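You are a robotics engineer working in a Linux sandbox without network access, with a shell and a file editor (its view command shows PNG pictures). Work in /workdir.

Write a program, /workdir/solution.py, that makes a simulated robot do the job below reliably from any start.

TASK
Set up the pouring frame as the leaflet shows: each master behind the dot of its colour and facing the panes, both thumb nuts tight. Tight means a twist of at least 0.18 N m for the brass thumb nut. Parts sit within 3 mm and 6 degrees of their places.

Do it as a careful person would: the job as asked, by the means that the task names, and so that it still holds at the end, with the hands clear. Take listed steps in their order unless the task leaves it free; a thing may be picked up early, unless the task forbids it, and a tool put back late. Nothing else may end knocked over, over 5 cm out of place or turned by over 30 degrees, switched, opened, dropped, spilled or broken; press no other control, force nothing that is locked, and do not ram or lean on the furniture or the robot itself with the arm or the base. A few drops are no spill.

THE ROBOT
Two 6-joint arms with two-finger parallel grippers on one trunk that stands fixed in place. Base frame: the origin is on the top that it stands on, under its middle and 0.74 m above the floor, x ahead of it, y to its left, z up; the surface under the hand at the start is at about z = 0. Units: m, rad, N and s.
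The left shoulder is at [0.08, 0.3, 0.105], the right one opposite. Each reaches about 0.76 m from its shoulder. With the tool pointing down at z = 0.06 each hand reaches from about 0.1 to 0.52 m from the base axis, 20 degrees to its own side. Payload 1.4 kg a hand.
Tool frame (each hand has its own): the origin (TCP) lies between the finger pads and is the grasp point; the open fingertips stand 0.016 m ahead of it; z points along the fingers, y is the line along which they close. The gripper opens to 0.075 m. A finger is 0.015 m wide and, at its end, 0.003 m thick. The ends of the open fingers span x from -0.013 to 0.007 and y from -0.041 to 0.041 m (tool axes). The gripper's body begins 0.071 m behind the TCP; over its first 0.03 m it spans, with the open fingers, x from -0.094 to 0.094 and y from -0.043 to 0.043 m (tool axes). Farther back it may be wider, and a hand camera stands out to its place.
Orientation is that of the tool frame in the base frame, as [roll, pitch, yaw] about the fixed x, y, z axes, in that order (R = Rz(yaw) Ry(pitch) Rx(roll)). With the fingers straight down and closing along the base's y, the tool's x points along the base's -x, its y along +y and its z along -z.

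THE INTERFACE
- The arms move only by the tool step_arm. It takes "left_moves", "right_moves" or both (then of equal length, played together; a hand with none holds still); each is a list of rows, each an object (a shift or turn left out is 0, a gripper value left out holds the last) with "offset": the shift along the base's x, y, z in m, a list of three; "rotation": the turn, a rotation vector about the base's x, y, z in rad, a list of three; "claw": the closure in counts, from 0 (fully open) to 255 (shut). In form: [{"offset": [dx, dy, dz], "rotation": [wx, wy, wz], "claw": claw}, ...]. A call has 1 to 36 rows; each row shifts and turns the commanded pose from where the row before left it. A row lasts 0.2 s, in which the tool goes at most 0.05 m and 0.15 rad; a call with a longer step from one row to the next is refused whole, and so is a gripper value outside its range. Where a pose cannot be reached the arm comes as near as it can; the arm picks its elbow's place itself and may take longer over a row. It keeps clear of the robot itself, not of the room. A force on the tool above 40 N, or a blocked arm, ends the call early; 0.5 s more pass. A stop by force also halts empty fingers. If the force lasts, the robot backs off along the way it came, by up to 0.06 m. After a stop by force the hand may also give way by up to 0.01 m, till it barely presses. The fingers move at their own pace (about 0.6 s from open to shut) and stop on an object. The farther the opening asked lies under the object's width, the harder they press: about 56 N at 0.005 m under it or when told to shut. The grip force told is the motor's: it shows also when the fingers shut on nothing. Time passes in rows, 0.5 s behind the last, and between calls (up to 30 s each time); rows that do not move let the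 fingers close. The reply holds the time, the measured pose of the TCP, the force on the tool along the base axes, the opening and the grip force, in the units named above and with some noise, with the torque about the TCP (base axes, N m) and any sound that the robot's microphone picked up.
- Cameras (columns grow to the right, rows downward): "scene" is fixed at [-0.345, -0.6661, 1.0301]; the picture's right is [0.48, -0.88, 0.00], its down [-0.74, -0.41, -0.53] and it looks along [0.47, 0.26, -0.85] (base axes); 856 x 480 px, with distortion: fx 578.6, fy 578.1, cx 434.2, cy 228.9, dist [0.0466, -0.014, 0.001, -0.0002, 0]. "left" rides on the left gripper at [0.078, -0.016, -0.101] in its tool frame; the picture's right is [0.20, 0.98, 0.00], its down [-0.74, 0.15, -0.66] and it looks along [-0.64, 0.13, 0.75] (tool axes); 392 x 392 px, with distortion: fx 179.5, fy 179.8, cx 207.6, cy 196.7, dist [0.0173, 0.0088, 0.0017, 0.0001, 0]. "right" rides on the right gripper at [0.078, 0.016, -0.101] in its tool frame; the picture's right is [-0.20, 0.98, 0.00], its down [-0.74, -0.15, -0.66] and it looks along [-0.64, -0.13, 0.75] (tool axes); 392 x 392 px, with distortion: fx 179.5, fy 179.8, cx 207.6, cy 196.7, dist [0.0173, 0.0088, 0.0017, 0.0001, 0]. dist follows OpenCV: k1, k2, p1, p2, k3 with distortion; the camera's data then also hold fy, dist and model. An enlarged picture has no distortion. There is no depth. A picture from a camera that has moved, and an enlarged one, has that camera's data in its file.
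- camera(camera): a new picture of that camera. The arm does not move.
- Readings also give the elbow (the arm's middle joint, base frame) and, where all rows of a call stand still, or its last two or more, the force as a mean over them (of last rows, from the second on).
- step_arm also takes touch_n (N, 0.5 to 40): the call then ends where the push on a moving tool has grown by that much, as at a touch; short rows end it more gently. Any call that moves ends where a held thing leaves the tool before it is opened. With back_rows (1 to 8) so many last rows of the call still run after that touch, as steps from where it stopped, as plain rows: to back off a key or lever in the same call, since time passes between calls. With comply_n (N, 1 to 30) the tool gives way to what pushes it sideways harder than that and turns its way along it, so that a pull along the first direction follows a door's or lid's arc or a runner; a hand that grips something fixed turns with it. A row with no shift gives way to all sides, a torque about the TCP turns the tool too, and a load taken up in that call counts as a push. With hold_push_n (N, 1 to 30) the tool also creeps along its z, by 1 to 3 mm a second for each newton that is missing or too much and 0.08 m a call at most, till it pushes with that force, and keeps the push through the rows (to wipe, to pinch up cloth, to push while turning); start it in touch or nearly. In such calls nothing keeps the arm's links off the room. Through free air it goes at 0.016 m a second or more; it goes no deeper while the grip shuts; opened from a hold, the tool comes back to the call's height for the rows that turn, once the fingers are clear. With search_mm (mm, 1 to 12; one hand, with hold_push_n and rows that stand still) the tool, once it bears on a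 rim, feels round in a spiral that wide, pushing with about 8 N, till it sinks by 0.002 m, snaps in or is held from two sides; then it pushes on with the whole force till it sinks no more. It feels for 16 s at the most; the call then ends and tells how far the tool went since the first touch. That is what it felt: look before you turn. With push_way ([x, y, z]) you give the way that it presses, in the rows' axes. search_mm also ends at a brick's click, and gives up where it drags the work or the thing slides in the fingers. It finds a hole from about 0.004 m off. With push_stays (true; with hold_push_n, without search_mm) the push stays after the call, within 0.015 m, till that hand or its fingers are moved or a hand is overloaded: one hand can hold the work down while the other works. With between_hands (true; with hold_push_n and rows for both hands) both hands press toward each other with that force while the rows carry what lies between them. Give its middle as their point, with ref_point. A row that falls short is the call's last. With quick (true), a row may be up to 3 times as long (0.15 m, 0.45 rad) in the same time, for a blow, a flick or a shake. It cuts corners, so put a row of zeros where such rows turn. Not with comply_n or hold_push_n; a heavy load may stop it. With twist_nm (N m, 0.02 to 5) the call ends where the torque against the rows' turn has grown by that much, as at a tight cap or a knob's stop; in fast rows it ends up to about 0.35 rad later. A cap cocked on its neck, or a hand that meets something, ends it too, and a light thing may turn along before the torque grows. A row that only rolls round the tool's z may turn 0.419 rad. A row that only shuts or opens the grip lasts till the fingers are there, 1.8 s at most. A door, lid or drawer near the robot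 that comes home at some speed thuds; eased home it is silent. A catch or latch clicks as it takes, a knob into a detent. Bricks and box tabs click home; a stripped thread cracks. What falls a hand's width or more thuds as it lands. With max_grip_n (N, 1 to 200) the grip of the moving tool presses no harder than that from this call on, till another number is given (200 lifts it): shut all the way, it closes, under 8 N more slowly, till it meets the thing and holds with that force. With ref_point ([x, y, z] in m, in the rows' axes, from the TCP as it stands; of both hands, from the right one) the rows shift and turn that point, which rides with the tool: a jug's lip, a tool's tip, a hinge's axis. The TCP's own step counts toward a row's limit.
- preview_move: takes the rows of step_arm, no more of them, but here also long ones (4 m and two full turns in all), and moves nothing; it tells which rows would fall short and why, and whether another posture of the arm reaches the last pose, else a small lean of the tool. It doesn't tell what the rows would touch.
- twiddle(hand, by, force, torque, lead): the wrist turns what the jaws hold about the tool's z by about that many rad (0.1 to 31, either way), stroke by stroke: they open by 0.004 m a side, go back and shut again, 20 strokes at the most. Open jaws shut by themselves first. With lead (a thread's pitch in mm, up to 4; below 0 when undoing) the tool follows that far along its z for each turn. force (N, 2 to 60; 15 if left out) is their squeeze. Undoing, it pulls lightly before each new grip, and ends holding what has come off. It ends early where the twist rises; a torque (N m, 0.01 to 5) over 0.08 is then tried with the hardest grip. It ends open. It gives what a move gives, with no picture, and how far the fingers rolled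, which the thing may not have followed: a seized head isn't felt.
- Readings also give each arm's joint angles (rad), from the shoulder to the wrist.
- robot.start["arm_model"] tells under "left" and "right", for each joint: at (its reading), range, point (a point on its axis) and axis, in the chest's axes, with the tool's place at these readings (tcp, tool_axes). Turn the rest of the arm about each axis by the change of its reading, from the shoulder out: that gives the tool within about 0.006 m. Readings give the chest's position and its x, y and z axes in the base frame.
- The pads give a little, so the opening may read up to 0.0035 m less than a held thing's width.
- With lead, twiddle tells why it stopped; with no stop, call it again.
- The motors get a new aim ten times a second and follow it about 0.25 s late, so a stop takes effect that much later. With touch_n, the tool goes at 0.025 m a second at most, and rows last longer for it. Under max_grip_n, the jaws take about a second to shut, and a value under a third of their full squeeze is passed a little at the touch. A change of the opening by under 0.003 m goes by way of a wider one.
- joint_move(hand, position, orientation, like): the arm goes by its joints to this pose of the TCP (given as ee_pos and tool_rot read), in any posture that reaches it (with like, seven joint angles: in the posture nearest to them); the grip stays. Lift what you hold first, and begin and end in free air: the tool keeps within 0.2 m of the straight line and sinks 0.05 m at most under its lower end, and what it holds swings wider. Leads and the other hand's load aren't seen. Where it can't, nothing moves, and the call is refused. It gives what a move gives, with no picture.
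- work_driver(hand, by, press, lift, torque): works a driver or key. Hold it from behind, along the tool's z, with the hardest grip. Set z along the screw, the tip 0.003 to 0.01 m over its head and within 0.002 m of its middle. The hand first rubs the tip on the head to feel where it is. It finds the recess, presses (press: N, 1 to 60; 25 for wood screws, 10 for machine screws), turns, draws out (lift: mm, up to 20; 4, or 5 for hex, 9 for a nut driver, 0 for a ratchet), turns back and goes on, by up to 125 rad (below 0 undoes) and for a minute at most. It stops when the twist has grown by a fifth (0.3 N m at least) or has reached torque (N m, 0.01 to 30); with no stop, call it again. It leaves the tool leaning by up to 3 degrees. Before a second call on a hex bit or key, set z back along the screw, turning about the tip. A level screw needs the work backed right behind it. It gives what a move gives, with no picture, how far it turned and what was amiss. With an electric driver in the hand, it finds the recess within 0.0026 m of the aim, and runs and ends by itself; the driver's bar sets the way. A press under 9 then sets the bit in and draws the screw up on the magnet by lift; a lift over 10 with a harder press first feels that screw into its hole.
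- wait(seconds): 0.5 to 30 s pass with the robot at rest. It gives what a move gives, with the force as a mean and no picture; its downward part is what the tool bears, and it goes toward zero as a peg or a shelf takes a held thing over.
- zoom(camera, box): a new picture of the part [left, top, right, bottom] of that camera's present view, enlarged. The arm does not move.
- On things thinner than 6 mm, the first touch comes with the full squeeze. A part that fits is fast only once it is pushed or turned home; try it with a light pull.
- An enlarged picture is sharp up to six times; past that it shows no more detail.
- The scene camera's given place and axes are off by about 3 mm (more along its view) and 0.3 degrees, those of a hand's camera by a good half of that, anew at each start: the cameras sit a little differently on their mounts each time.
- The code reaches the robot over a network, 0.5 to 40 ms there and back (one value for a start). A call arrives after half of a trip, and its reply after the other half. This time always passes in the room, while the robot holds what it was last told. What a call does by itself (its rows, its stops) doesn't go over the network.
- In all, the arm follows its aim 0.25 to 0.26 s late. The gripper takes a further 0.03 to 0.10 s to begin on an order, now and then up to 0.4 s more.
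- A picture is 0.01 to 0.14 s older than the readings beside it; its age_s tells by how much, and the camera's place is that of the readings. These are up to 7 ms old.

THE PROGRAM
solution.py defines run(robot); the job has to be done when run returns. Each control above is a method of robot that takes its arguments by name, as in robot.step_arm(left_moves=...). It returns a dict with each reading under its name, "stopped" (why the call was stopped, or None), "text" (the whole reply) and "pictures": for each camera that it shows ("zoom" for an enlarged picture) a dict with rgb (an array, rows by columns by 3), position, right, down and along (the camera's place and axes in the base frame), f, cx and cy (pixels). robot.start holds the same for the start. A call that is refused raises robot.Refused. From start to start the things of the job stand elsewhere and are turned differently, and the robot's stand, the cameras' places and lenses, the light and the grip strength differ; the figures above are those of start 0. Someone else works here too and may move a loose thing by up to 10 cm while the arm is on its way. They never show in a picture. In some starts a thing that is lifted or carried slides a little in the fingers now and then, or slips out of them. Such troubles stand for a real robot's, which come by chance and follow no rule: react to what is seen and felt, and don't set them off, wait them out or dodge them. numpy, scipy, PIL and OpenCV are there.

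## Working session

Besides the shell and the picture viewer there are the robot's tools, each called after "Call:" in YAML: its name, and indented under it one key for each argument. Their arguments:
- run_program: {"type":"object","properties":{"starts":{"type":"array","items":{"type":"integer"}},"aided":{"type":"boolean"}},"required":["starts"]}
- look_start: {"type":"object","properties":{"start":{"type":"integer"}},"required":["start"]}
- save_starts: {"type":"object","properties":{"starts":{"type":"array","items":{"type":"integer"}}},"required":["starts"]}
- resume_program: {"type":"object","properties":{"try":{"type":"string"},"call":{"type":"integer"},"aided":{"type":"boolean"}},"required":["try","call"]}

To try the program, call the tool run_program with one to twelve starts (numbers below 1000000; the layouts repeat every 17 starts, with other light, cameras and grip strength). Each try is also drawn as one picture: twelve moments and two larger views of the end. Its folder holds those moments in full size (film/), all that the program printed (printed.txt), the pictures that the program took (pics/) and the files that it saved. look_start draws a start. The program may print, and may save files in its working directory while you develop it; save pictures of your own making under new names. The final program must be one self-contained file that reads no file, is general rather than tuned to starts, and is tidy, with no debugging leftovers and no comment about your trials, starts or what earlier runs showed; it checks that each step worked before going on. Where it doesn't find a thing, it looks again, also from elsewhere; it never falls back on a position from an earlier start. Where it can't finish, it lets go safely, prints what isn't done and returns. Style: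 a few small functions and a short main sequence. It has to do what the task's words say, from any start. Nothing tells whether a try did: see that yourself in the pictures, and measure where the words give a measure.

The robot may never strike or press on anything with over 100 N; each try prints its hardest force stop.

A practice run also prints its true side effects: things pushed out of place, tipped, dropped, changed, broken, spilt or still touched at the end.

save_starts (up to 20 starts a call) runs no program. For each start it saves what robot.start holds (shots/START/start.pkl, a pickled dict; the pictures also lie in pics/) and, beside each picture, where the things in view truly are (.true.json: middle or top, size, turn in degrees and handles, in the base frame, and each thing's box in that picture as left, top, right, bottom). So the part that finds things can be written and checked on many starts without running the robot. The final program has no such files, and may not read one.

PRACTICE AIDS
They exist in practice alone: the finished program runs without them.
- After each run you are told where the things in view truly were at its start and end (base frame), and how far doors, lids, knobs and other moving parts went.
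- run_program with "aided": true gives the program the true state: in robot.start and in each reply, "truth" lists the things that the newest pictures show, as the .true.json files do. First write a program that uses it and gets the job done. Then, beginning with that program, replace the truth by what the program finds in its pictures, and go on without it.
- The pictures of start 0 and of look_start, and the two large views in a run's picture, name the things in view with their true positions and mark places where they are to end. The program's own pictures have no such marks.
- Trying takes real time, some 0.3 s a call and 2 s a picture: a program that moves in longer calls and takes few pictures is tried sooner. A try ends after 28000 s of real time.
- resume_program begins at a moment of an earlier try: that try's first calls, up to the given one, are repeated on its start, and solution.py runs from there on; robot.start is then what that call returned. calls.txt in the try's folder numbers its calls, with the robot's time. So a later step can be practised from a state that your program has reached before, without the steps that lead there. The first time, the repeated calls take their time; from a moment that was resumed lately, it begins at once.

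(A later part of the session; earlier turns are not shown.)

```bash
cd /workdir; cat dev/a_geom.py dev/b_vision.py dev/c_shapes.py
```

```text
"""Sets up the pouring frame: formers, masters, dividers, panes, top plate and thumb nuts."""
import functools
import itertools

import cv2
import numpy as np
from numpy.linalg import inv, norm
from scipy.optimize import least_squares, linear_sum_assignment
from scipy.spatial import ConvexHull
from scipy.spatial.transform import Rotation

MM = 0.001
DEG = np.pi / 180
UP = np.array([0.0, 0.0, 1.0])


class Trouble(Exception):
    """A step did not work; the text says why."""


# ---------------------------------------------------------------- poses

def unit(v):
    return np.asarray(v, float) / norm(v)


def turn(vector):
    return cv2.Rodrigues(np.asarray(vector, float))[0]


def turn_vector(matrix):
    return Rotation.from_matrix(matrix).as_rotvec()


def pose(rot=np.eye(3), pos=(0, 0, 0)):
    T = np.tile(np.eye(4), np.broadcast_shapes(np.shape(rot)[:-2], np.shape(pos)[:-1]) + (1, 1))
    T[..., :3, :3], T[..., :3, 3] = rot, pos
    return T


def shift(x=0.0, y=0.0, z=0.0):
    return pose(pos=np.stack(np.broadcast_arrays(x, y, z), -1))


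def flat(x, y, yaw=0.0, z=0.0):
    return pose(turn(UP * yaw), (x, y, z))


def yaw_of(T):
    return np.arctan2(T[1, 0] - T[0, 1], T[0, 0] + T[1, 1])


def level(T):
    """The same place and heading, upright on the table."""
    return flat(T[0, 3], T[1, 3], yaw_of(T))


def act(T, points):
    return np.asarray(points) @ np.swapaxes(T[..., :3, :3], -1, -2) + (T[:, None, :3, 3] if T.ndim > 2 else T[:3, 3])


def nudge(T, x):
    """T turned by x[:3] and shifted by x[3:], in its own axes."""
    return T @ pose(turn(x[:3]), x[3:])


def offset(A, B):
    """The nudge that takes A to B."""
    D = inv(A) @ B
    return np.concatenate([turn_vector(D[..., :3, :3]), D[..., :3, 3]], -1)


def adjoint(T):
    """Maps a nudge of (A @ T) to the same nudge of A."""
    R = T[:3, :3]
    return np.block([[R, np.zeros((3, 3))], [np.cross(T[:3, 3], R.T).T, R]])


def spread(degrees, millimetres):
    """Covariance of a nudge."""
    return np.diag(np.r_[np.ones(3) * degrees * DEG, np.ones(3) * millimetres * MM] ** 2)


# ---------------------------------------------------------------- shapes (built from mm)

def box(xs, ys, zs):
    return np.array(list(itertools.product(xs, ys, zs))) * MM


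def outline(corners, z):
    return np.c_[np.array(corners, float), np.full(len(corners), z)] * MM


def ring(radius, z, x=0, y=0, n=24):
    a = np.arange(n) * 2 * np.pi / n
    return outline(np.c_[x + radius * np.cos(a), y + radius * np.sin(a)], z)


def rect(hx, hy, z, x=0, y=0):
    return outline([(x - hx, y - hy), (x + hx, y - hy), (x + hx, y + hy), (x - hx, y + hy)], z)


def lathe(profile, x=0, y=0, n=24):
    return np.vstack([ring(r, z, x, y, n) for r, z in profile])


def face(points, x):
    """Points (y, z) on an upright face."""
    return np.c_[np.broadcast_to(x, len(points)), points] * MM


def disc(radius, z):
    return ring(radius, 0, 0, z)[:, :2] / MM


def slab(points, x):
    return np.vstack([face(points, x), face(points, -x)])


class Block:
    """A convex solid."""

    def __init__(self, points):
        hull = ConvexHull(points)
        eq = hull.equations
        self.points, self.planes = points, np.unique(eq.round(7), axis=0)
        self.edges = np.array([np.r_[points[np.delete(face, k)].ravel(), eq[i], eq[j]]
                               for i, face in enumerate(hull.simplices) for k, j in enumerate(hull.neighbors[i])
                               if j > i and eq[i, :3] @ eq[j, :3] < 0.99999])

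    def seen_edges(self, eye):
        """Its outline and the sharp edges that face the eye."""
        E = self.edges
        a, b = E[:, 6:9] @ eye + E[:, 9] > 0, E[:, 10:13] @ eye + E[:, 13] > 0
        return E[(a != b) | (a & b & ((E[:, 6:9] * E[:, 10:13]).sum(1) < 0.5)), :6]

    def hides(self, points, eye, grow):
        a = points @ self.planes[:, :3].T + self.planes[:, 3] - grow
        b = self.planes[:, :3] @ eye + self.planes[:, 3] - grow
        t = a / np.where(np.abs(a - b) < 1e-12, 1e-12, a - b)
        return np.where(a > 0, np.where(b > 0, 2, t), 0).max(1) < np.where((b > 0) & (a <= 0), t, 1).min(1)

    def skin(self, step):
        """Points about step apart all over its surface."""
        cloud = []
        for a, b, c in self.points[ConvexHull(self.points).simplices]:
            n = int(max(norm(b - a), norm(c - a)) / step * 1.5) + 1
            u, v = np.mgrid[:n + 1, :n + 1].reshape(2, -1, 1) / n
            cloud.append((a + u * (b - a) + v * (c - a))[(u + v)[:, 0] <= 1.0001])
        cloud = np.vstack([self.points] + cloud)
        return cloud[np.unique(np.round(cloud / step), axis=0, return_index=True)[1]]


class Shape:
    """What a thing looks like: outlined solids, closed loops, open lines, and solids that only hide."""

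    def __init__(self, solids=(), loops=(), lines=(), covers=(), clear=False):
        self.solids, self.clear = [Block(s) for s in solids], clear
        self.blocks = self.solids + [Block(c) for c in covers]
        self.lines = np.vstack([np.zeros((0, 6))] + [np.c_[p, np.roll(p, -1, 0)] for p in loops]
                               + [np.c_[p[:-1], p[1:]] for p in lines])
        self.points = np.vstack([self.lines[:, :3]] + [b.points for b in self.blocks])
        self.middle = (self.points.min(0) + self.points.max(0)) / 2
        self.boxes = [box(*zip(b.points.min(0) / MM, b.points.max(0) / MM)) for b in self.blocks]

    def skin(self):
        return np.vstack([b.skin(max(4 * MM, np.ptp(self.points, axis=0).max() / 16)) for b in self.blocks])


# ---------------------------------------------------------------- pictures

class View:
    """An undistorted picture. Poses named C are in its camera's axes."""

    def __init__(self, picture):
        self.rgb, self.f = picture["rgb"], picture["f"]
        self.centre = np.array([picture["cx"], picture["cy"]])
        u, _, v = np.linalg.svd(np.column_stack([picture["right"], picture["down"], picture["along"]]))
        self.T = pose(u @ v, picture["position"])
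        self.tone = cv2.GaussianBlur(np.sqrt(self.rgb.astype(np.float32) / 255 + 0.02), (0, 0), 0.8)
        self.screens = []

    def pixels(self, points):
        return self.centre + self.f * points[..., :2] / np.maximum(points[..., 2:], 1e-3)

    def rays(self, uv):
        return np.concatenate([(uv - self.centre) / self.f, np.ones_like(uv[..., :1])], -1)

    def inside(self, uv):
        return ((uv > 3) & (uv < np.array(self.rgb.shape[1::-1]) - 4)).all(-1)

    def read(self, image, uv):
        uv = uv.astype(np.float32)
        return cv2.remap(image, uv[..., 0], uv[..., 1], cv2.INTER_LINEAR, borderMode=cv2.BORDER_REPLICATE)

    def samples(self, shape, C, step=5):
        """Points along the visible edges of a shape: (points, their pixels, the edges' normals there)."""
        eye = inv(C)[:3, 3]
        E = np.vstack([shape.lines] + [s.seen_edges(eye) for s in shape.solids])
        a, b = act(C, E[:, :3]), act(C, E[:, 3:])
        length = np.minimum(norm(self.pixels(a) - self.pixels(b), axis=1), 2000)
        ends = np.r_[0, np.cumsum(length)]
        t = np.arange(step / 2, ends[-1], step)
        k = np.searchsorted(ends, t, "right") - 1
        along = E[k, 3:] - E[k, :3]
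        points = E[k, :3] + ((t - ends[k]) / length[k])[:, None] * along
        keep = self.inside(self.pixels(act(C, points))) & (act(C, points)[:, 2] > 0.02)
        points, along = points[keep], along[keep]
        for other, D, grow in [(shape, C, -0.4 * MM)] + self.screens:
            for block in [] if other.clear else other.blocks:
                keep = ~block.hides(act(inv(D) @ C, points), inv(D)[:3, 3], grow)
                points, along = points[keep], along[keep]
        uv = self.pixels(act(C, points))
        d = self.pixels(act(C, points + 1e-3 * along)) - uv
        return points, uv, d[:, ::-1] * [1, -1] / (norm(d, axis=1)[:, None] + 1e-12)

    def nearest_edges(self, uv, normals, reach):
        """How far along each normal the likeliest edge lies, and how strong it is."""
        t = np.arange(-reach - 1, reach + 1.01, 0.5)
        line = uv[:, None] + t[None, :, None] * normals[:, None]
        beside = (normals[:, ::-1] * [1, -1])[:, None]
        profile = sum(self.read(self.tone, line + k * beside) for k in (-1, 0, 1)) / 3
        slope, t = norm(profile[:, 2:] - profile[:, :-2], axis=2), t[2:-2]
        before, here, after = slope[:, :-2], slope[:, 1:-1], slope[:, 2:]
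        merit = np.where((here >= after) & (here > before), np.sqrt(here) * np.exp(-0.5 * (t / (0.6 * reach)) ** 2), 0)
        k = np.arange(len(uv)), merit.argmax(1)
        bend = np.minimum(before[k] - 2 * here[k] + after[k], -1e-9)
        found = merit[k] > 0
        return np.where(found, t[k[1]] + 0.25 * (before[k] - after[k]) / bend, 0), here[k] * found


def slide_into_place(view, shape, starts, reach):
    """Slides each start pose over the picture by up to reach (m); returns the pose whose edges match best."""
    reach = reach * view.f / norm(act(starts[0], shape.middle))
    k = max(1.0, reach / 25)
    small = cv2.resize(view.tone, None, fx=1 / k, fy=1 / k, interpolation=cv2.INTER_AREA)
    gx, gy, r = cv2.Sobel(small, -1, 1, 0) / 8, cv2.Sobel(small, -1, 0, 1) / 8, int(reach / k) + 1
    maps = []
    for a in np.arange(8) * np.pi / 8:
        across = norm(gx * np.cos(a) + gy * np.sin(a), axis=2)
        lengthwise = norm(gy * np.cos(a) - gx * np.sin(a), axis=2)
        maps.append(np.pad(cv2.GaussianBlur(np.tanh((across - lengthwise) / 0.02).astype(np.float32), (0, 0), 1), r + 2))
    best, most = starts[0], -1.0
    for C in starts:
        points, uv, normals = view.samples(shape, C, 3 * k)
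        if len(points) < 8:
            continue
        score = np.zeros((2 * r + 1, 2 * r + 1), np.float32)
        sectors = np.round(np.arctan2(normals[:, 1], normals[:, 0]) * 8 / np.pi).astype(int) % 8
        for (x, y), sector in zip(((uv + 0.5) / k).astype(int) + 2, sectors):
            score += maps[sector][y:y + 2 * r + 1, x:x + 2 * r + 1]
        if score.max() / (len(uv) + 10) > most:
            most = score.max() / (len(uv) + 10)
            y, x = np.unravel_index(score.argmax(), score.shape)
            middle = act(C, points.mean(0))
            moved = view.rays(view.pixels(middle) + k * np.array([x - r, y - r]))
            best = pose(turn(np.cross(unit(middle), unit(moved)))) @ C
    return best


def fit_edges(views, shape, C, expected, doubt, reaches=(8, 6, 4, 3, 2.5, 2)):
    """Refines C on the edges, given an expected pose and its covariance: (C, information, share of edges met).

    In that share, the edges across a long thing count as much as those along it."""
    prior = inv(doubt)
    for reach in reaches:
        matches = []
        for view in views:
            points, uv, normals = view.samples(shape, C)
            if len(points):
                along, strength = view.nearest_edges(uv, normals, reach)
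                matches.append((view, points, uv + along[:, None] * normals, normals, np.clip(strength / 0.03, 0, 1)))
        if sum(len(m[1]) for m in matches) < 12:
            return C, np.zeros((6, 6)), 0.0
        for _ in range(3):
            info, pull, met = np.zeros((6, 6)), -prior @ offset(expected, C), []
            for view, points, found, normals, trust in matches:
                Q = act(C, points)
                miss = ((found - view.pixels(Q)) * normals).sum(1)
                g = np.c_[normals, -(normals * Q[:, :2]).sum(1) / Q[:, 2]] * (view.f / Q[:, 2:]) @ C[:3, :3]
                J = np.c_[np.cross(points, g), g]
                weight = 0.5 * trust * (trust > 0.25) / (1 + (miss / (0.25 * reach)) ** 2)
                info += J.T @ (J * weight[:, None])
                pull += J.T @ (weight * miss)
                met.append((trust > 0.25) & (np.abs(miss) < 1.0))
            C = nudge(C, np.linalg.solve(info + prior, pull))
    normals = np.vstack([m[3] for m in matches])
    shares = (normals @ np.linalg.eigh(normals.T @ normals)[1]) ** 2 + 0.02
    return C, info, (np.concatenate(met) @ shares / shares.sum(0)).mean()


CELLS, WALLS, GROOVES, STUDS = (75, 25, -25, -75), (50, 0, -50), (14.4, -14.4), (109, -109)
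DOTS, DECK, PILLAR_TOP, STUD_TOP = -31, 16, 86, 112
MASTER_HOLES, DIVIDER_SLOTS, PANE_SLOTS = (66, 22, -22, -66), (-55, 0, 55), (-21, 21)


def frame_shape():
    loops = [ring(7, DECK, DOTS, y) for y in CELLS] + [ring(5.35, DECK, 0, y) for y in CELLS]
    loops += [rect(13.4, 4.4, DECK, 0, y) for y in WALLS]
    half = [(21.7, 118.9), (21.7, 97.2), (18.2, 97.2), (18.2, 105.4), (10.6, 105.4), (10.6, 97.2)]
    lines, covers = [], []
    for s in (1, -1):
        loops += [outline([(x, s * y) for x, y in half + [(-x, y) for x, y in half[::-1]]], 85.8),
                  ring(2, STUD_TOP, 0, s * 109, 12)]
        lines += [box([x], [s * y], (18, 85)) for x in (-21.8, 21.8) for y in (97.1, 119)]
        covers += [box((-21.7, 21.7), (s * 97.2, s * 118.9), (DECK, 85.8)), lathe([(3, 86), (3, 111.5)], 0, s * 109, 8)]
    return Shape([box((-41.7, 41.7), (-127.8, 127.8), (0, 15.7))], loops, lines, covers)


def master_shapes():
    stem = lathe([(1.5, 0), (2, 0.6), (2, 18)], n=8)
    band = [np.vstack([slab(disc(11.1, 28.7), 4.4), slab(disc(11.55, 28.7), 1.5)]), stem]
    rim, bore = disc(11.3, 28.7), disc(9.7, 28.7)
    thick, inner = (np.interp(p[:, 1], (17.4, 28.7, 40), (2.3, 2.7, 5.6)) for p in (rim, bore))
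    signet = [np.vstack([slab(rim, thick), box((-4.2, 4.2), (-4.5, 4.5), [41.2])]), stem]
    stone = [slab(disc(11.1, 28.7), 2), lathe([(2.8, 39.8), (5.15, 45.7), (3.8, 47)], n=8), stem]
    a = np.linspace(-1.4, 2.3, 12)
    lobes = [np.r_[np.c_[6.4 + 6.5 * np.sin(a), 32.3 + 6.5 * np.cos(a)], [(1.1, 18)]] * (s, 1) for s in (1, -1)]
    return {"gold": Shape(band, [face(disc(9.8, 28.7), x) for x in (-4.4, 4.4)]),
            "silver": Shape(signet, [face(bore, inner), face(bore, -inner)]),
            "copper": Shape(stone, [face(disc(9.75, 28.7), x) for x in (-2, 2)]),
            "teal": Shape([stem], lines=[face(lobe, x) for lobe in lobes for x in (-2.95, 2.95)],
                          covers=[slab(np.r_[lobe, [(0, 18)]], 2.95) for lobe in lobes])}


FRAME, MASTERS = frame_shape(), master_shapes()
FORMER = Shape([lathe([(3.3, 0), (4, 0.7), (4, 7)]), lathe([(7.95, 6.9), (7.95, 15.9), (4.85, 22)])], [ring(3.53, 22)])
NUT = Shape([lathe([(8, 0), (8, 6)]), lathe([(12.9, 5.9), (12.9, 14.9), (12.15, 16)])], [ring(3.3, 16), ring(12.15, 16)])
DIVIDER = Shape([box((-2.75, 2.75), (-11.8, 11.8), (0.2, 79.8))])
PANE = Shape([box((-2, 2), (-103, 103), (0, 70))], clear=True)
PLATE = Shape([box((-21.7, 21.7), (-118.7, 118.7), (0.2, 9.75))],
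              [rect(10, 17, 10, 0, y) for y in CELLS] + [ring(3.45, 10, 0, y) for y in STUDS])
MASTER_BOARD = Shape([box((-45.9, 45.9), (-90, 90), (0, 13.9))],
                     [ring(r, 14, x, y) for y in MASTER_HOLES for x, r in ((-24.2, 4.6), (24.2, 3.2))])
DIVIDER_BOARD = Shape([box((-84.9, 84.9), (-27.85, 27.85), (0, 14.9))])
PANE_BOARD = Shape([box((-36.85, 36.85), (-110.9, 110.9), (0, 14.9))])
BOARDS = {"master board": MASTER_BOARD, "divider board": DIVIDER_BOARD, "pane board": PANE_BOARD}

FINGER = Shape(covers=[np.vstack([box((x, 6.2), (0, t), [z]) for x, t, z in rows]) for rows in (
    [(-5.5, 2.6, 15.5), (-29.3, 7.4, -12.1), (-38.4, 11.8, -22.6)],
    [(-38.4, 11.8, -22.6), (-64, 20, -41), (-93, 25, -51), (-93, 28, -62)])])
FINGER_EDGE = np.array([(6.15, 52.71, -30.84), (6.19, 44.89, -12.12), (6.24, 40.06, 14.46), (6.24, 37.5, 14.46),
                        (-6.44, 37.5, 14.18), (-38.41, 38.88, -22.59)]) * MM
OPEN_FINGERS = Shape(lines=[FINGER_EDGE, FINGER_EDGE * [1, -1, 1]])


# ---------------------------------------------------------------- how each kind of part is handled

PINCH = shift(z=11 * MM)


def grips(width, floor, closing="y", lean=30, places=(0,), cost=0.0):
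    """Ways to hold a part across its width, the fingertips down to floor: (tool pose on the part, width, cost)."""
    ways = []
    for a, along in itertools.product(np.arange(-lean, lean + 1, 7.5) * DEG, places):
        spot = shift(along * MM, 0, (floor + 4.5 * np.cos(a) + 6 * abs(np.sin(a))) * MM)
        tool = flat(0, 0, np.pi / 2 if closing == "x" else 0) @ spot @ pose(turn([0, np.pi + a, 0])) @ inv(PINCH)
        ways.append((tool, width * MM, cost + a ** 2 + (along / 80) ** 2))
    return ways


class Kind:
    """sink: how far it goes into its place; turns: in how many ways it can be turned there."""

    def __init__(self, shape, sink, turns, ways):
        self.shape, self.sink, self.grips = shape, sink * MM, ways
        self.turns = np.array([flat(0, 0, 2 * np.pi * k / turns) for k in range(turns)])
        self.round, self.height = turns > 2, shape.points[:, 2].max()
        self.play = spread((1.5, 1.5, 5), 0.7) if self.height < 0.05 else spread((0.7, 1.5, 0.4), (0.5, 1, 0.5))


KINDS = {
    "former": Kind(FORMER, 7, 24, grips(16, 9.3)),
    "gold": Kind(MASTERS["gold"], 9, 2, grips(9, 27, "x", 45) + grips(23, 23, cost=1)),
    "silver": Kind(MASTERS["silver"], 9, 2, grips(11, 28, "x", 45) + grips(23, 23, cost=1)),
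    "copper": Kind(MASTERS["copper"], 9, 2, grips(10, 35, "x", 45, cost=1) + grips(22, 23)),
    "teal": Kind(MASTERS["teal"], 9, 2, grips(6, 25, "x", 45) + grips(26, 27, cost=1)),
    "divider": Kind(DIVIDER, 10, 2, grips(6, 62, "x", 45) + grips(24, 64, lean=45, cost=8)),
    "pane": Kind(PANE, 70, 2, grips(4, 57, "x", 45, (-75, -32, -25, -18, 18, 25, 32, 75))),
    "plate": Kind(PLATE, 26, 2, grips(44, 1.8, "x", places=(-25, 0, 25))),
    "nut": Kind(NUT, 16, 24, grips(26, 4)),
}
COUNTS = {"former": 4, "divider": 3, "pane": 2, "nut": 2}
```

```bash
cd /workdir; cat dev/d_kin.py dev/e_arm.py dev/f_sight.py
```

```text
# ---------------------------------------------------------------- the arm's geometry, from its own base

BASES = {"left": np.array([0.06, 0.3, 0.0]), "right": np.array([0.06, -0.3, 0.0])}
UPPER_ARM, FOREARM, CRANK, WRIST, SHOULDER_OUT, SHOULDER_UP = 0.264, 0.2522, 0.2405, 0.074, 0.02, 0.105
PALM_TO_TCP = np.array([0.044, 0.0, 0.1661])
LOWEST = np.array([-2.583, -1.536, CRANK + 0.25, -1.536, -1.535, -2.059])
HIGHEST = np.array([2.583, 2.059, 3.054, 1.536, 1.535, 2.059])
MASSES = np.array([1.3, 1.0, 0.45, 0.35, 0.7])


def forward(q):
    """For joint angles (..., 6): the tool's pose, the places of four joints from the shoulder on, and their axes."""
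    a = np.moveaxis(np.asarray(q, float), -1, 0)[..., None]
    out = np.concatenate([np.cos(a[0]), np.sin(a[0]), 0 * a[0]], -1)
    across = np.cross(UP, out)
    upper, fore, last = (np.sin(b) * out + np.cos(b) * UP for b in (a[1], a[1] + a[2] - CRANK, a[1] + a[2] + a[3]))
    places = np.cumsum([SHOULDER_OUT * out + SHOULDER_UP * UP, UPPER_ARM * upper, FOREARM * fore, WRIST * last], 0)
    normal = np.cross(across, last)
    z = np.cos(a[4]) * last - np.sin(a[4]) * across
    x = np.cos(a[5]) * normal + np.sin(a[5]) * np.cross(z, normal)
    R = np.stack([x, np.cross(z, x), z], -1)
    return pose(R, places[3] + R @ PALM_TO_TCP), places, (across, across, across, normal)


def inverse(T):
    """Joint angles for tool poses; a pose out of reach gives a straight elbow."""
    R = T[..., :3, :3]
    palm = T[..., :3, 3] - R @ PALM_TO_TCP
    yaw = np.arctan2(palm[..., 1], palm[..., 0])
    c, s = np.cos(yaw)[..., None], np.sin(yaw)[..., None]
    out, across, up = c * R[..., 0, :] + s * R[..., 1, :], c * R[..., 1, :] - s * R[..., 0, :], R[..., 2, :]
    pitch = np.arctan2(out[..., 2], up[..., 2]) % (2 * np.pi)
    normal = np.cos(pitch)[..., None] * out - np.sin(pitch)[..., None] * up
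    r = np.hypot(palm[..., 0], palm[..., 1]) - WRIST * np.sin(pitch) - SHOULDER_OUT
    h = palm[..., 2] - WRIST * np.cos(pitch) - SHOULDER_UP
    bend = np.arccos(np.clip((r * r + h * h - UPPER_ARM ** 2 - FOREARM ** 2) / (2 * UPPER_ARM * FOREARM), -1, 1))
    lift = np.arctan2(r, h) - np.arctan2(FOREARM * np.sin(bend), UPPER_ARM + FOREARM * np.cos(bend))
    return np.stack([yaw, lift, bend + CRANK, pitch - lift - bend - CRANK, -np.arcsin(np.clip(across[..., 2], -1, 1)),
                     np.arctan2(-normal[..., 1], normal[..., 0])], -1)


def leeway(q):
    """How far the joints are from their nearest limit."""
    return np.minimum(q - LOWEST, HIGHEST - q).min(-1)


def gravity_torques(q):
    T, places, axes = forward(q)
    centres = [*(places[:-1] + places[1:]) / 2, places[3], T[..., :3, 3] + T[..., :3, :3] @ (-0.039, 0, -0.096)]
    levers = [sum(m * (c - place) for m, c in zip(MASSES[k:], centres[k:])) for k, place in enumerate(places)]
    return np.stack([9.81 * (np.cross(UP, lever) * axis).sum(-1) for lever, axis in zip(levers, axes)], -1)


class Calibration:
    """Where the tool truly is at given readings: joint offsets, flex under gravity, and a tilt and shift of the base."""

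    USUAL = np.r_[np.zeros(6), np.array([0.05, 0.05, 0.3, 0.8, 0, -0.5]) * DEG, np.zeros(9)]
    SIZES = np.r_[np.array([3, 1, 1.5, 3, 2, 2, 0.03, 0.1, 0.2, 0.4, 0.3, 0.5]) * DEG, np.array([20, 20, 8]) * MM,
                  np.full(3, 0.2 * DEG), np.full(3, 0.5 * MM)]

    def __init__(self, base):
        self.base, self.sightings = base, []
        self.adopt(np.zeros(len(self.SIZES)))

    def adopt(self, x):
        self.x, e = x, self.USUAL + x * self.SIZES
        self.offsets, self.flex = e[:6], e[6:10]
        self.stand, self.hand = pose(turn([*e[10:12], 0]), self.base + e[12:15]), nudge(np.eye(4), e[15:])

    def bend(self, q):
        return self.offsets + (self.flex * gravity_torques(q)) @ np.eye(6)[1:5]

    def tool(self, q):
        return self.stand @ forward(q + self.bend(q))[0] @ self.hand

    def joints(self, T):
        q = inverse(inv(self.stand) @ T @ inv(self.hand))
        return q - self.bend(q - self.bend(q))

    def learn(self, q, T, doubt):
        """Takes in that the tool was seen at T, with that covariance, while the joints read q."""
        self.sightings.append((q, T, np.linalg.cholesky(inv(doubt + spread(0.15, 0.7))).T))
        self.refit()

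    def refit(self):
        qs, Ts, weights = (np.array(column) for column in zip(*self.sightings))

        def misses(x):
            self.adopt(x)
            return np.r_[(weights @ offset(Ts, self.tool(qs))[..., None]).ravel(), x]

        self.adopt(least_squares(misses, self.x, loss="soft_l1", f_scale=2, max_nfev=8).x)


# ---------------------------------------------------------------- cameras and arms

MOUNTS = {"left": pose(turn([-0.59938, -0.48795, 1.30454]), (0.07772, -0.016, -0.10148)),
          "right": pose(turn([-0.51501, -0.63291, 1.69051]), (0.07733, 0.01608, -0.1011))}
FULLY_OPEN = 0.075


class Camera:
    """The fixed camera."""

    doubt = spread(0.3, 3)

    def __init__(self, robot, name):
        self.robot, self.name, self.wide = robot, name, View(robot.start["pictures"][name])

    @property
    def pose(self):
        return self.wide.T

    @property
    def eye(self):
        return self.pose

    def screens(self):
        return []

    def view(self, points=None, margin=0.0):
        """A new picture, enlarged round the points (base frame); None where they are out of sight."""
        size = np.array(self.wide.rgb.shape[1::-1])
        low, high = np.zeros(2), size
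        if points is not None:
            points = act(inv(self.eye), points)
            uv, scale = self.wide.pixels(points), self.wide.f / np.median(norm(points, axis=1))
            low, high = np.maximum(uv.min(0) - margin * scale, 0), np.minimum(uv.max(0) + margin * scale, size)
            if (high - low).min() < 4:
                return None
            half = np.minimum(np.maximum(high - low, size * max(1 / 6, scale * MM / 4)), size) / 2
            middle = np.clip((low + high) / 2, half, size - half)
            low, high = middle - half, middle + half
        reply = self.robot.zoom(camera=self.name, box=[int(round(v)) for v in (*low, *high)])
        return View(reply["pictures"]["zoom"])


class Arm(Camera):
    """One arm with its hand camera. Its pose is the tool's true pose, as far as that is known."""

    def __init__(self, robot, name):
        super().__init__(robot, name)
        self.truth, self.mount, self.load = Calibration(BASES[name]), MOUNTS[name], None
        self.note(robot.start)
        self.aim = self.read

    @property
    def pose(self):
        return self.truth.tool(self.q)

    @property
    def eye(self):
        return self.pose @ self.mount

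    @property
    def doubt(self):
        count = len(self.truth.sightings)
        return spread(4, 15) if count == 0 else spread(1.5, 8) if count < 4 else spread(0.4, 3)

    def screens(self):
        return [(FINGER, self.pose @ np.diag([1, s, 1, 1]) @ shift(y=self.width / 2)) for s in (1, -1)]

    def note(self, reply):
        turned = Rotation.from_euler("xyz", reply[self.name + "_tool_rot"]).as_matrix()
        self.read = pose(turned, reply[self.name + "_ee_pos"] - BASES[self.name])
        self.q, self.width, self.reply = inverse(self.read), reply[self.name + "_gripper_width"], reply

    def send(self, rows, **options):
        """Plays the rows; False where a call ended early."""
        for k in range(0, len(rows), 36):
            self.note(self.robot.step_arm(**{self.name + "_moves": rows[k:k + 36]}, **options))
            if self.reply["stopped"] or any("out of reach" in key for key in self.reply):
                self.aim = self.read
                return False
        return True

    def follow(self, path, pace=0.04, trust=1.0, **options):
        """Goes through the joint angles, in straight lines; trust is the share of the last miss to make up for."""
        poses = [nudge(self.aim, trust * offset(self.aim, self.read)), *forward(np.atleast_2d(path))[0]]
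        steps = offset(np.array(poses[:-1]), np.array(poses[1:]))
        lengths = np.maximum(norm(steps[:, :3], axis=1) / (2.6 * pace), norm(steps[:, 3:], axis=1) / pace) + 1e-6
        ends = np.r_[0, np.cumsum(lengths)]
        t = np.linspace(0, 1, int(ends[-1] * 1.25) + 2)
        marks = np.interp(t - 0.25 * np.sin(2 * np.pi * t) / (2 * np.pi), ends / ends[-1], np.arange(len(ends)))
        legs = np.minimum(marks.astype(int), len(steps) - 1)
        stops = [nudge(poses[k], (m - k) * steps[k]) for m, k in zip(marks, legs)]
        self.aim = stops[-1]
        return self.send([{"offset": (B - A)[:3, 3].tolist(), "rotation": turn_vector(B[:3, :3] @ A[:3, :3].T).tolist()}
                          for A, B in zip(stops, stops[1:])], **options)

    def glide(self, T, pace=0.02, trust=0.6, **options):
        return self.follow(self.truth.joints(T), pace, trust, **options)

    def settle(self, T, tolerance=1 * MM):
        """Goes straight to T and corrects until the tool is there."""
        for _ in range(6):
            self.glide(T, trust=0.6 if norm(offset(self.aim, self.read)[3:]) < 3 * MM else 1.0)
            miss = offset(T, self.pose)
            if norm(miss[3:]) < tolerance and norm(miss[:3]) < tolerance * 8:
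                break
        return norm(miss[3:]) < tolerance + 2 * MM

    def set_jaws(self, width, **options):
        self.send([{"claw": int(round(255 * np.clip(1 - width / FULLY_OPEN, 0, 1)))}], **options)


# ---------------------------------------------------------------- looking

class Thing:
    """Its seat is its last measured pose on its holder (a thing, an arm, or None for the table), its anchor the
    seat that it should have, and met how well it matched when it was found."""

    def __init__(self, name, shape):
        self.name, self.shape, self.met = name, shape, 0.0
        self.holder = self.seat = self.anchor = None

    @property
    def ground(self):
        return np.eye(4) if self.holder is None else self.holder.pose

    @property
    def pose(self):
        return self.ground @ self.seat

    def put(self, seat, holder=None):
        self.holder, self.seat, self.anchor = holder, seat, seat

    def seen_at(self, T):
        self.seat = inv(self.ground) @ T


class Part(Thing):
    def __init__(self, name):
        super().__init__(name, KINDS[name].shape)
        self.kind = KINDS[name]


def seen_from(A, B, doubt):
    """A covariance of the pose A as one of the pose B, where both are one body."""
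    J = adjoint(inv(B) @ A)
    return J @ doubt @ J.T


def match(camera, shape, guess, doubt, reach=0.0, others=(), turns=(np.zeros(3),), views=None):
    """Fits a shape near a guessed pose in a new picture: (pose, information, share of its edges met)."""
    eye = camera.eye
    views = [v for v in views or [camera.view(act(guess, shape.points), reach + 4 * MM)] if v]
    if not views:
        return guess, np.zeros((6, 6)), 0.0
    screens = camera.screens() + [(t.shape, t.pose) for t in others]
    for view in views:
        view.screens = [(s, inv(eye) @ T, 1 * MM) for s, T in screens]
    C = expected = inv(eye) @ guess
    if reach:
        middle = shift(*shape.middle)
        C = slide_into_place(views[0], shape, [C @ middle @ pose(turn(t)) @ inv(middle) for t in turns], reach)
    C, info, met = fit_edges(views, shape, C, expected, doubt)
    return eye @ C, info, met


def find_mount(arm, views):
    """Finds how the camera sits on the hand from the outline of the open fingers."""
    C = inv(MOUNTS[arm.name])
    C, _, met = fit_edges(views, OPEN_FINGERS, slide_into_place(views[0], OPEN_FINGERS, [C], 5 * MM), C,
                          seen_from(inv(C), np.eye(4), spread(0.15, 1.7)))
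    if met > 0.5:
        arm.mount = inv(C)
    return met


def sight(room, arm, thing):
    """Measures the frame or a board from this hand. As they lie flat and stay put, that also teaches the arm its errors."""
    astray = spread((0, 0, 0.15), (1, 1, 0)) if thing is room.frame else spread((0, 0, 1.5), (6, 6, 0))
    doubt = seen_from(arm.pose, thing.anchor, arm.doubt) + astray
    sizes = np.sqrt(np.diag(doubt))
    turns = [UP * a * sizes[2] for a in ((0,) if sizes[2] < DEG else (-1.5, -0.75, 0, 0.75, 1.5))]
    T, info, met = match(arm, thing.shape, thing.anchor, doubt, 2.5 * sizes[3:].max(), room.others(thing), turns)
    if met > 0.5:
        C = inv(arm.eye) @ T
        tool = thing.anchor @ inv(C) @ inv(arm.mount)
        arm.truth.learn(arm.q, tool, seen_from(thing.anchor, tool, inv(info + inv(spread(20, 100))) + astray))
        thing.seen_at(arm.eye @ C)
    return met > 0.5


def locate(room, arm, part, reach):
    """Measures a part where it stands; False where it is not seen there."""
    if part.holder and not sight(room, arm, part.holder):
        return False
    doubt = part.kind.play if part.holder else spread((0.7, 0.7, 3), (reach / MM, reach / MM, 1.5))
    T, _, met = match(arm, part.shape, part.ground @ part.anchor, doubt, 0 if part.holder else reach, room.others(part))
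    if met > 0.45:
        part.seen_at(T)
        part.anchor = part.anchor if part.holder else level(T)
    return met > 0.45


def locate_load(room, arm):
    """Measures how the part sits between the fingers, which fix all but its slide and swing."""
    part = arm.load
    guess = arm.pose @ part.anchor
    doubt = seen_from(arm.pose @ PINCH, guess, spread((0.7, 2, 0.5), (1.5, 0.4, 1.5)))
    T, _, met = match(arm, part.shape, guess, doubt, 0.0, room.others(part))
    if met > 0.45:
        part.seen_at(T)
    return met > 0.45
```

```bash
cd /workdir; cat dev/g_plan.py dev/h_hands.py
```

```text
# ---------------------------------------------------------------- keeping clear, choosing grips and routes

def padded(points, pad):
    return np.c_[points, np.broadcast_to(pad, len(points))]


def hand_points():
    """Points on one finger and on the rest of the hand, each with the room it needs."""
    finger = np.vstack([FINGER.blocks[0].skin(4 * MM), FINGER.blocks[1].skin(11 * MM)])
    body = [box((-94, 6), (-43, 43), (-62, -90)), np.r_[box([6], (-25, 25), (-78, -90)), box([94], (-28, 28), (-94, -120))]]
    return (padded(finger, np.clip(-0.06 * finger[:, 2], 0, None)),
            np.vstack([padded(Block(b).skin(16 * MM), 7 * MM) for b in body]
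                      + [padded(box([-44], [0], (-110, -140)), 42 * MM)]))


FINGER_POINTS, BODY_POINTS = hand_points()
TABLE = box((-900, 900), (-1500, 1500), (-900, 0))
POLE = [box((-200, 65), (-75, 75), (0, 80)), box((-200, 30), (-110, 110), (80, 200)),
        box((-300, -20), (-200, 200), (200, 600))]
OWN_BASE, OTHER_ARM = box((-55, 55), (-55, 55), (0, 140)), box((-160, 100), (-130, 130), (0, 480))
CARRYING = np.array([(-0.1, 1.45, 1.2), (-0.4, 1.6, 1.3), (0.0, 1.2, 1.2), (-0.6, 1.6, 1.35)])


def box_gaps(points, pads, boxes):
    """For sets of points (N, P, 3): the least distance from each set to each box (pose, corners), up to 4 cm."""
    gaps = np.full((len(points), len(boxes)), 0.04)
    low, high = (points - pads[:, None]).min(1), (points + pads[:, None]).max(1)
    points = np.moveaxis(points, 2, 0).astype(np.float32)
    for k, (T, corners) in enumerate(boxes):
        extent = act(T, corners)
        near = ((low < extent.max(0) + 0.04) & (high > extent.min(0) - 0.04)).all(1)
        if near.any():
            B = inv(T @ shift(*(corners.min(0) + corners.max(0)) / 2)).astype(np.float32)
            out = np.abs(np.tensordot(B[:3, :3], points[:, near], 1) + B[:3, 3, None, None])
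            out -= np.ptp(corners, axis=0)[:, None, None] / 2
            gaps[near, k] = np.minimum((out.max(0) - pads).min(1), 0.04)
    return gaps


class Room:
    """The things found so far, and what else the arms must keep clear of."""

    def __init__(self, robot):
        self.scene, self.arms = Camera(robot, "scene"), [Arm(robot, name) for name in BASES]
        self.frame = Thing("frame", FRAME)
        self.things = [self.frame] + [Thing(name, shape) for name, shape in BOARDS.items()]
        self.things += [Part(name) for name in KINDS for _ in range(COUNTS.get(name, 1))]
        self.back = 0.44

    def named(self, name):
        return [t for t in self.things if t.name == name]

    def covered(self, T):
        """Whether that place belongs to a thing that is known for sure."""
        return any((np.abs(act(inv(t.pose), T[:3, 3]))[:2] < t.shape.points.max(0)[:2] + 5 * MM).all()
                   for t in self.others() if t.met >= SURE and t.name != "plate")

    def others(self, *left_out):
        return [t for t in self.things if t.seat is not None and t not in left_out]

    def gaps(self, arm, q, width, load=None, left_out=None):
        """For joint angles (N, 6): the arm's distances to all things, and how far it reaches behind the work."""
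        jaws = [(FINGER_POINTS + (0, width / 2, 0, 0)) * (1, s, 1, 1) for s in (1, -1)]
        cloud = np.vstack(jaws + [BODY_POINTS] + ([] if load is None else [padded(act(load.seat, load.shape.skin), 0)]))
        joints = act(arm.truth.stand, forward(q)[1])
        points = np.concatenate([act(arm.truth.tool(q), cloud[:, :3]), np.swapaxes(joints[1:], 0, 1)], 1)
        pads = np.r_[cloud[:, 3], 0.055, 0.05, 0.045]
        boxes = [(np.eye(4), corners) for corners in [TABLE] + POLE]
        boxes += [(a.truth.stand, OWN_BASE if a is arm else OTHER_ARM) for a in self.arms]
        boxes += [(t.pose, corners) for t in self.others(arm.load, left_out) for corners in t.shape.boxes]
        upper, hand = (joints[1] - joints[0])[:, None], points[:, :-3:7] - joints[0][:, None]
        along = np.clip((hand * upper).sum(2, keepdims=True) / UPPER_ARM ** 2, 0, 1)
        own = (norm(hand - along * upper, axis=2) - pads[:-3:7]).min(1) - 0.045
        behind = (points[..., 0] + pads - 0.25 * points[..., 2]).max(1) - self.back
        return np.c_[box_gaps(points, pads, boxes), own], behind

    def costs(self, arm, poses, rise, width, part):
        """How awkward it is to stand at each tool pose and to rise from there; infinite where it can't be done."""
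        q = arm.truth.joints(poses.reshape(-1, 4, 4))
        spare = np.minimum(leeway(q), leeway(arm.truth.joints(shift(z=rise) @ poses.reshape(-1, 4, 4)))) - 0.05
        cost, ok = np.full(len(q), np.inf), spare > 0
        if ok.any():
            gaps, behind = self.gaps(arm, q[ok], width, left_out=part)
            low = act(arm.truth.tool(q[ok]), BODY_POINTS[:, :3])[..., 2].min(1)
            cost[ok] = (np.where(gaps > 0.3 * MM, 8 * np.exp(-gaps / (2.5 * MM)), np.inf).sum(1)
                        + 3 * np.exp(-spare[ok] / 0.07) + np.logaddexp(0, behind / (8 * MM))
                        + np.logaddexp(0, (0.05 - low) / (10 * MM)))
        return cost.reshape(poses.shape[:-2])

    def clear_above(self, arm, T, least, width):
        """Joint angles straight above T, at least that high, where the hand and its load are well clear."""
        heights = least + np.arange(12) * 0.01
        q = arm.truth.joints(shift(z=heights) @ T)
        gaps = self.gaps(arm, q, width, arm.load)[0].min(1)
        merit = np.minimum(gaps, 0.025) - 0.05 * heights
        return q[np.where(np.minimum.accumulate(leeway(q)) > 0.05, merit, -1 - heights).argmax()]

    def way(self, arm, corners):
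        """A way through these joint angles: (its cost, its corners, its points, their distances to all things)."""
        path = np.vstack([np.linspace(a, b, int(norm((b - a) * (2, 2, 2, 1, 1, 1)) / 0.07) + 2)[1:]
                          for a, b in zip(corners, corners[1:])])
        gaps, behind = self.gaps(arm, path, arm.width, arm.load)
        risk = 10 * np.exp(-gaps.min(1) / (5 * MM)) + 0.3 * np.logaddexp(0, behind / (8 * MM))
        return risk.sum() + 0.02 * len(path), corners, path, gaps.min(1)

    def route(self, arm, goal):
        """A clear way to the goal, lifted towards a carrying posture as needed, and the pace for each of its points."""
        ends, rng = np.array([arm.q, goal]), np.random.default_rng(0)
        best = self.way(arm, ends[[0, 0, 1, 1]])
        for share, posture in itertools.product((0.3, 0.6, 1), CARRYING) if best[3].min() < 0.03 else ():
            lifted = ends + share * (np.c_[ends[:, 0], [posture] * 2, (0, 0), ends[:, 5]] - ends)
            best = min(best, self.way(arm, [arm.q, *lifted, goal]), key=lambda way: way[0])
        for _ in range(60):
            if best[3].min() > min(0.02, best[3][0] - 2 * MM, best[3][-1] - 2 * MM):
                break
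            varied = np.clip(best[1][1:3] + rng.normal(0, 0.2, (2, 6)) * (rng.random((2, 6)) < 0.4), LOWEST + 0.1, HIGHEST - 0.1)
            best = min(best, self.way(arm, [arm.q, *varied, goal]), key=lambda way: way[0])
        if best[3].min() < min(0, best[3][0] - 1 * MM):
            raise Trouble("no clear way for the %s arm" % arm.name)
        return best[2], np.clip(best[3], 0.008, 0.04)


# ---------------------------------------------------------------- picking and placing

PARKED = {"left": np.array([1.9, -0.3, 1.8, 1.2, 0, 0]), "right": np.array([-1.9, -0.3, 1.8, 1.2, 0, 0])}
JAW_ROOM, LET_GO = 14 * MM, 8 * MM


def move(room, arm, goal):
    """Goes through free air to the joint angles."""
    for _ in range(3):
        if arm.follow(*room.route(arm, goal)) or norm(offset(arm.read, forward(goal)[0])[3:]) < 0.02:
            return
        if arm.reply["stopped"]:
            break
    raise Trouble("the %s arm was stopped on its way" % arm.name)


def park(room, arms):
    for arm in arms:
        if np.abs(arm.q - PARKED[arm.name]).max() > 0.15:
            move(room, arm, PARKED[arm.name])


def travel(room, arm, goal):
    park(room, [other for other in room.arms if other is not arm])
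    move(room, arm, goal)


def grip_costs(room, arm, part, T, rise, spare):
    """For each grip of a part at T, what its best turn costs."""
    tools, widths, _ = (np.array(column) for column in zip(*part.kind.grips))
    costs = np.zeros(len(tools))
    for width in set(widths):
        these = widths == width
        costs[these] = room.costs(arm, T @ part.kind.turns[:, None] @ tools[these], rise, width + spare, part).min(0)
    return costs


def best_turn(room, arm, part, T, tool, rise, width):
    costs = room.costs(arm, T @ part.kind.turns @ tool, rise, width, part)
    if not np.isfinite(costs.min()):
        raise Trouble("no room for the hand")
    return part.kind.turns[costs.argmin()]


def choose(room, parts, seats):
    """Matches parts to seats on the frame; gives the easiest move: (part, index of its seat, arm, grip)."""
    kind = parts[0].kind
    takes = np.array([[grip_costs(room, arm, p, p.pose, 0.025, JAW_ROOM) for arm in room.arms] for p in parts])
    gives = np.array([[grip_costs(room, arm, parts[0], room.frame.pose @ seat, kind.sink + 0.008, LET_GO)
                       for arm in room.arms] for seat in seats])
    costs = takes[:, None] + gives[None] + [grip[2] for grip in kind.grips]
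    least = np.minimum(costs.min((2, 3)), 99)
    i, j = min(zip(*linear_sum_assignment(least)), key=lambda pair: least[pair])
    if least[i, j] == 99:
        raise Trouble("no grip serves")
    a, g = np.unravel_index(costs[i, j].argmin(), costs[i, j].shape)
    return parts[i], j, room.arms[a], kind.grips[g]


def pick(room, arm, part, grip):
    tool, width, _ = grip
    opening = width + JAW_ROOM
    tool = best_turn(room, arm, part, part.pose, tool, 0.025, opening) @ tool
    over = part.kind.height - act(tool, (0, 0, 16 * MM))[2] + 8 * MM
    arm.set_jaws(opening)
    travel(room, arm, room.clear_above(arm, part.pose @ tool, over + 0.025, opening))
    for reach in (20 * MM, 5 * MM):
        if not locate(room, arm, part, reach):
            raise Trouble("it is not where it was seen")
        arm.settle(shift(z=over) @ part.pose @ tool)
    if not arm.settle(part.pose @ tool):
        raise Trouble("the fingers met something")
    slide = offset(arm.pose @ PINCH, part.pose @ tool @ PINCH) * (0, 1, 0, 1, 0, 1)
    arm.set_jaws(0)
    if not -5 * MM < arm.width - width < 3 * MM:
        raise Trouble("the fingers missed it")
    arm.load = part
    part.put(nudge(PINCH, slide) @ inv(tool @ PINCH), arm)
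    arm.glide(shift(z=16 * MM) @ arm.pose, pace=0.006)
    arm.follow(room.clear_above(arm, arm.pose, 0.01, arm.width), pace=0.02)
    locate_load(room, arm)


def lower(arm, goal):
    """Pushes the load gently down to its goal, wriggling where it catches; gives how far it stays above."""
    tool = goal @ inv(arm.load.seat)
    wriggle = 0.0
    while True:
        before = arm.pose[2, 3] - tool[2, 3]
        lead = shift(z=max(before - 9 * MM, -4 * MM)) @ tool
        circle = [shift(wriggle * np.cos(a), wriggle * np.sin(a)) @ lead for a in np.arange(9 * (wriggle > 0)) * np.pi / 4]
        arm.follow(arm.truth.joints(np.array(circle + [lead])), pace=0.003, trust=0.0)
        left = arm.pose[2, 3] - tool[2, 3]
        wriggle = 0.0 if before - left > 2 * MM else wriggle + 1.5 * MM
        if wriggle and left < 2 * MM or wriggle > 5 * MM:
            return left


def place(room, arm, seat):
    part, frame = arm.load, room.frame
    sink = part.kind.sink
    seat = seat @ best_turn(room, arm, part, frame.pose @ seat, inv(part.seat), sink + 0.008, arm.width + LET_GO)
    travel(room, arm, room.clear_above(arm, frame.pose @ seat @ inv(part.seat), sink + 0.02, arm.width))
    for attempt in range(4):
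        for height in (8 * MM, 3 * MM):
            if not sight(room, arm, frame):
                raise Trouble("the frame is not where it was seen")
            locate_load(room, arm)
            arm.settle(shift(z=sink + height) @ frame.pose @ seat @ inv(part.seat), 0.7 * MM)
        if lower(arm, frame.pose @ seat) < 2 * MM:
            break
        arm.glide(shift(z=sink + 10 * MM) @ frame.pose @ seat @ inv(part.seat), pace=0.006, trust=0.0)
    else:
        raise Trouble("it does not go in")
    part.put(seat, frame)


def let_go(room, arm):
    arm.load = None
    arm.set_jaws(arm.width + 2 * MM + LET_GO)
    arm.glide(shift(z=30 * MM) @ arm.pose, pace=0.008, trust=0.0)
```

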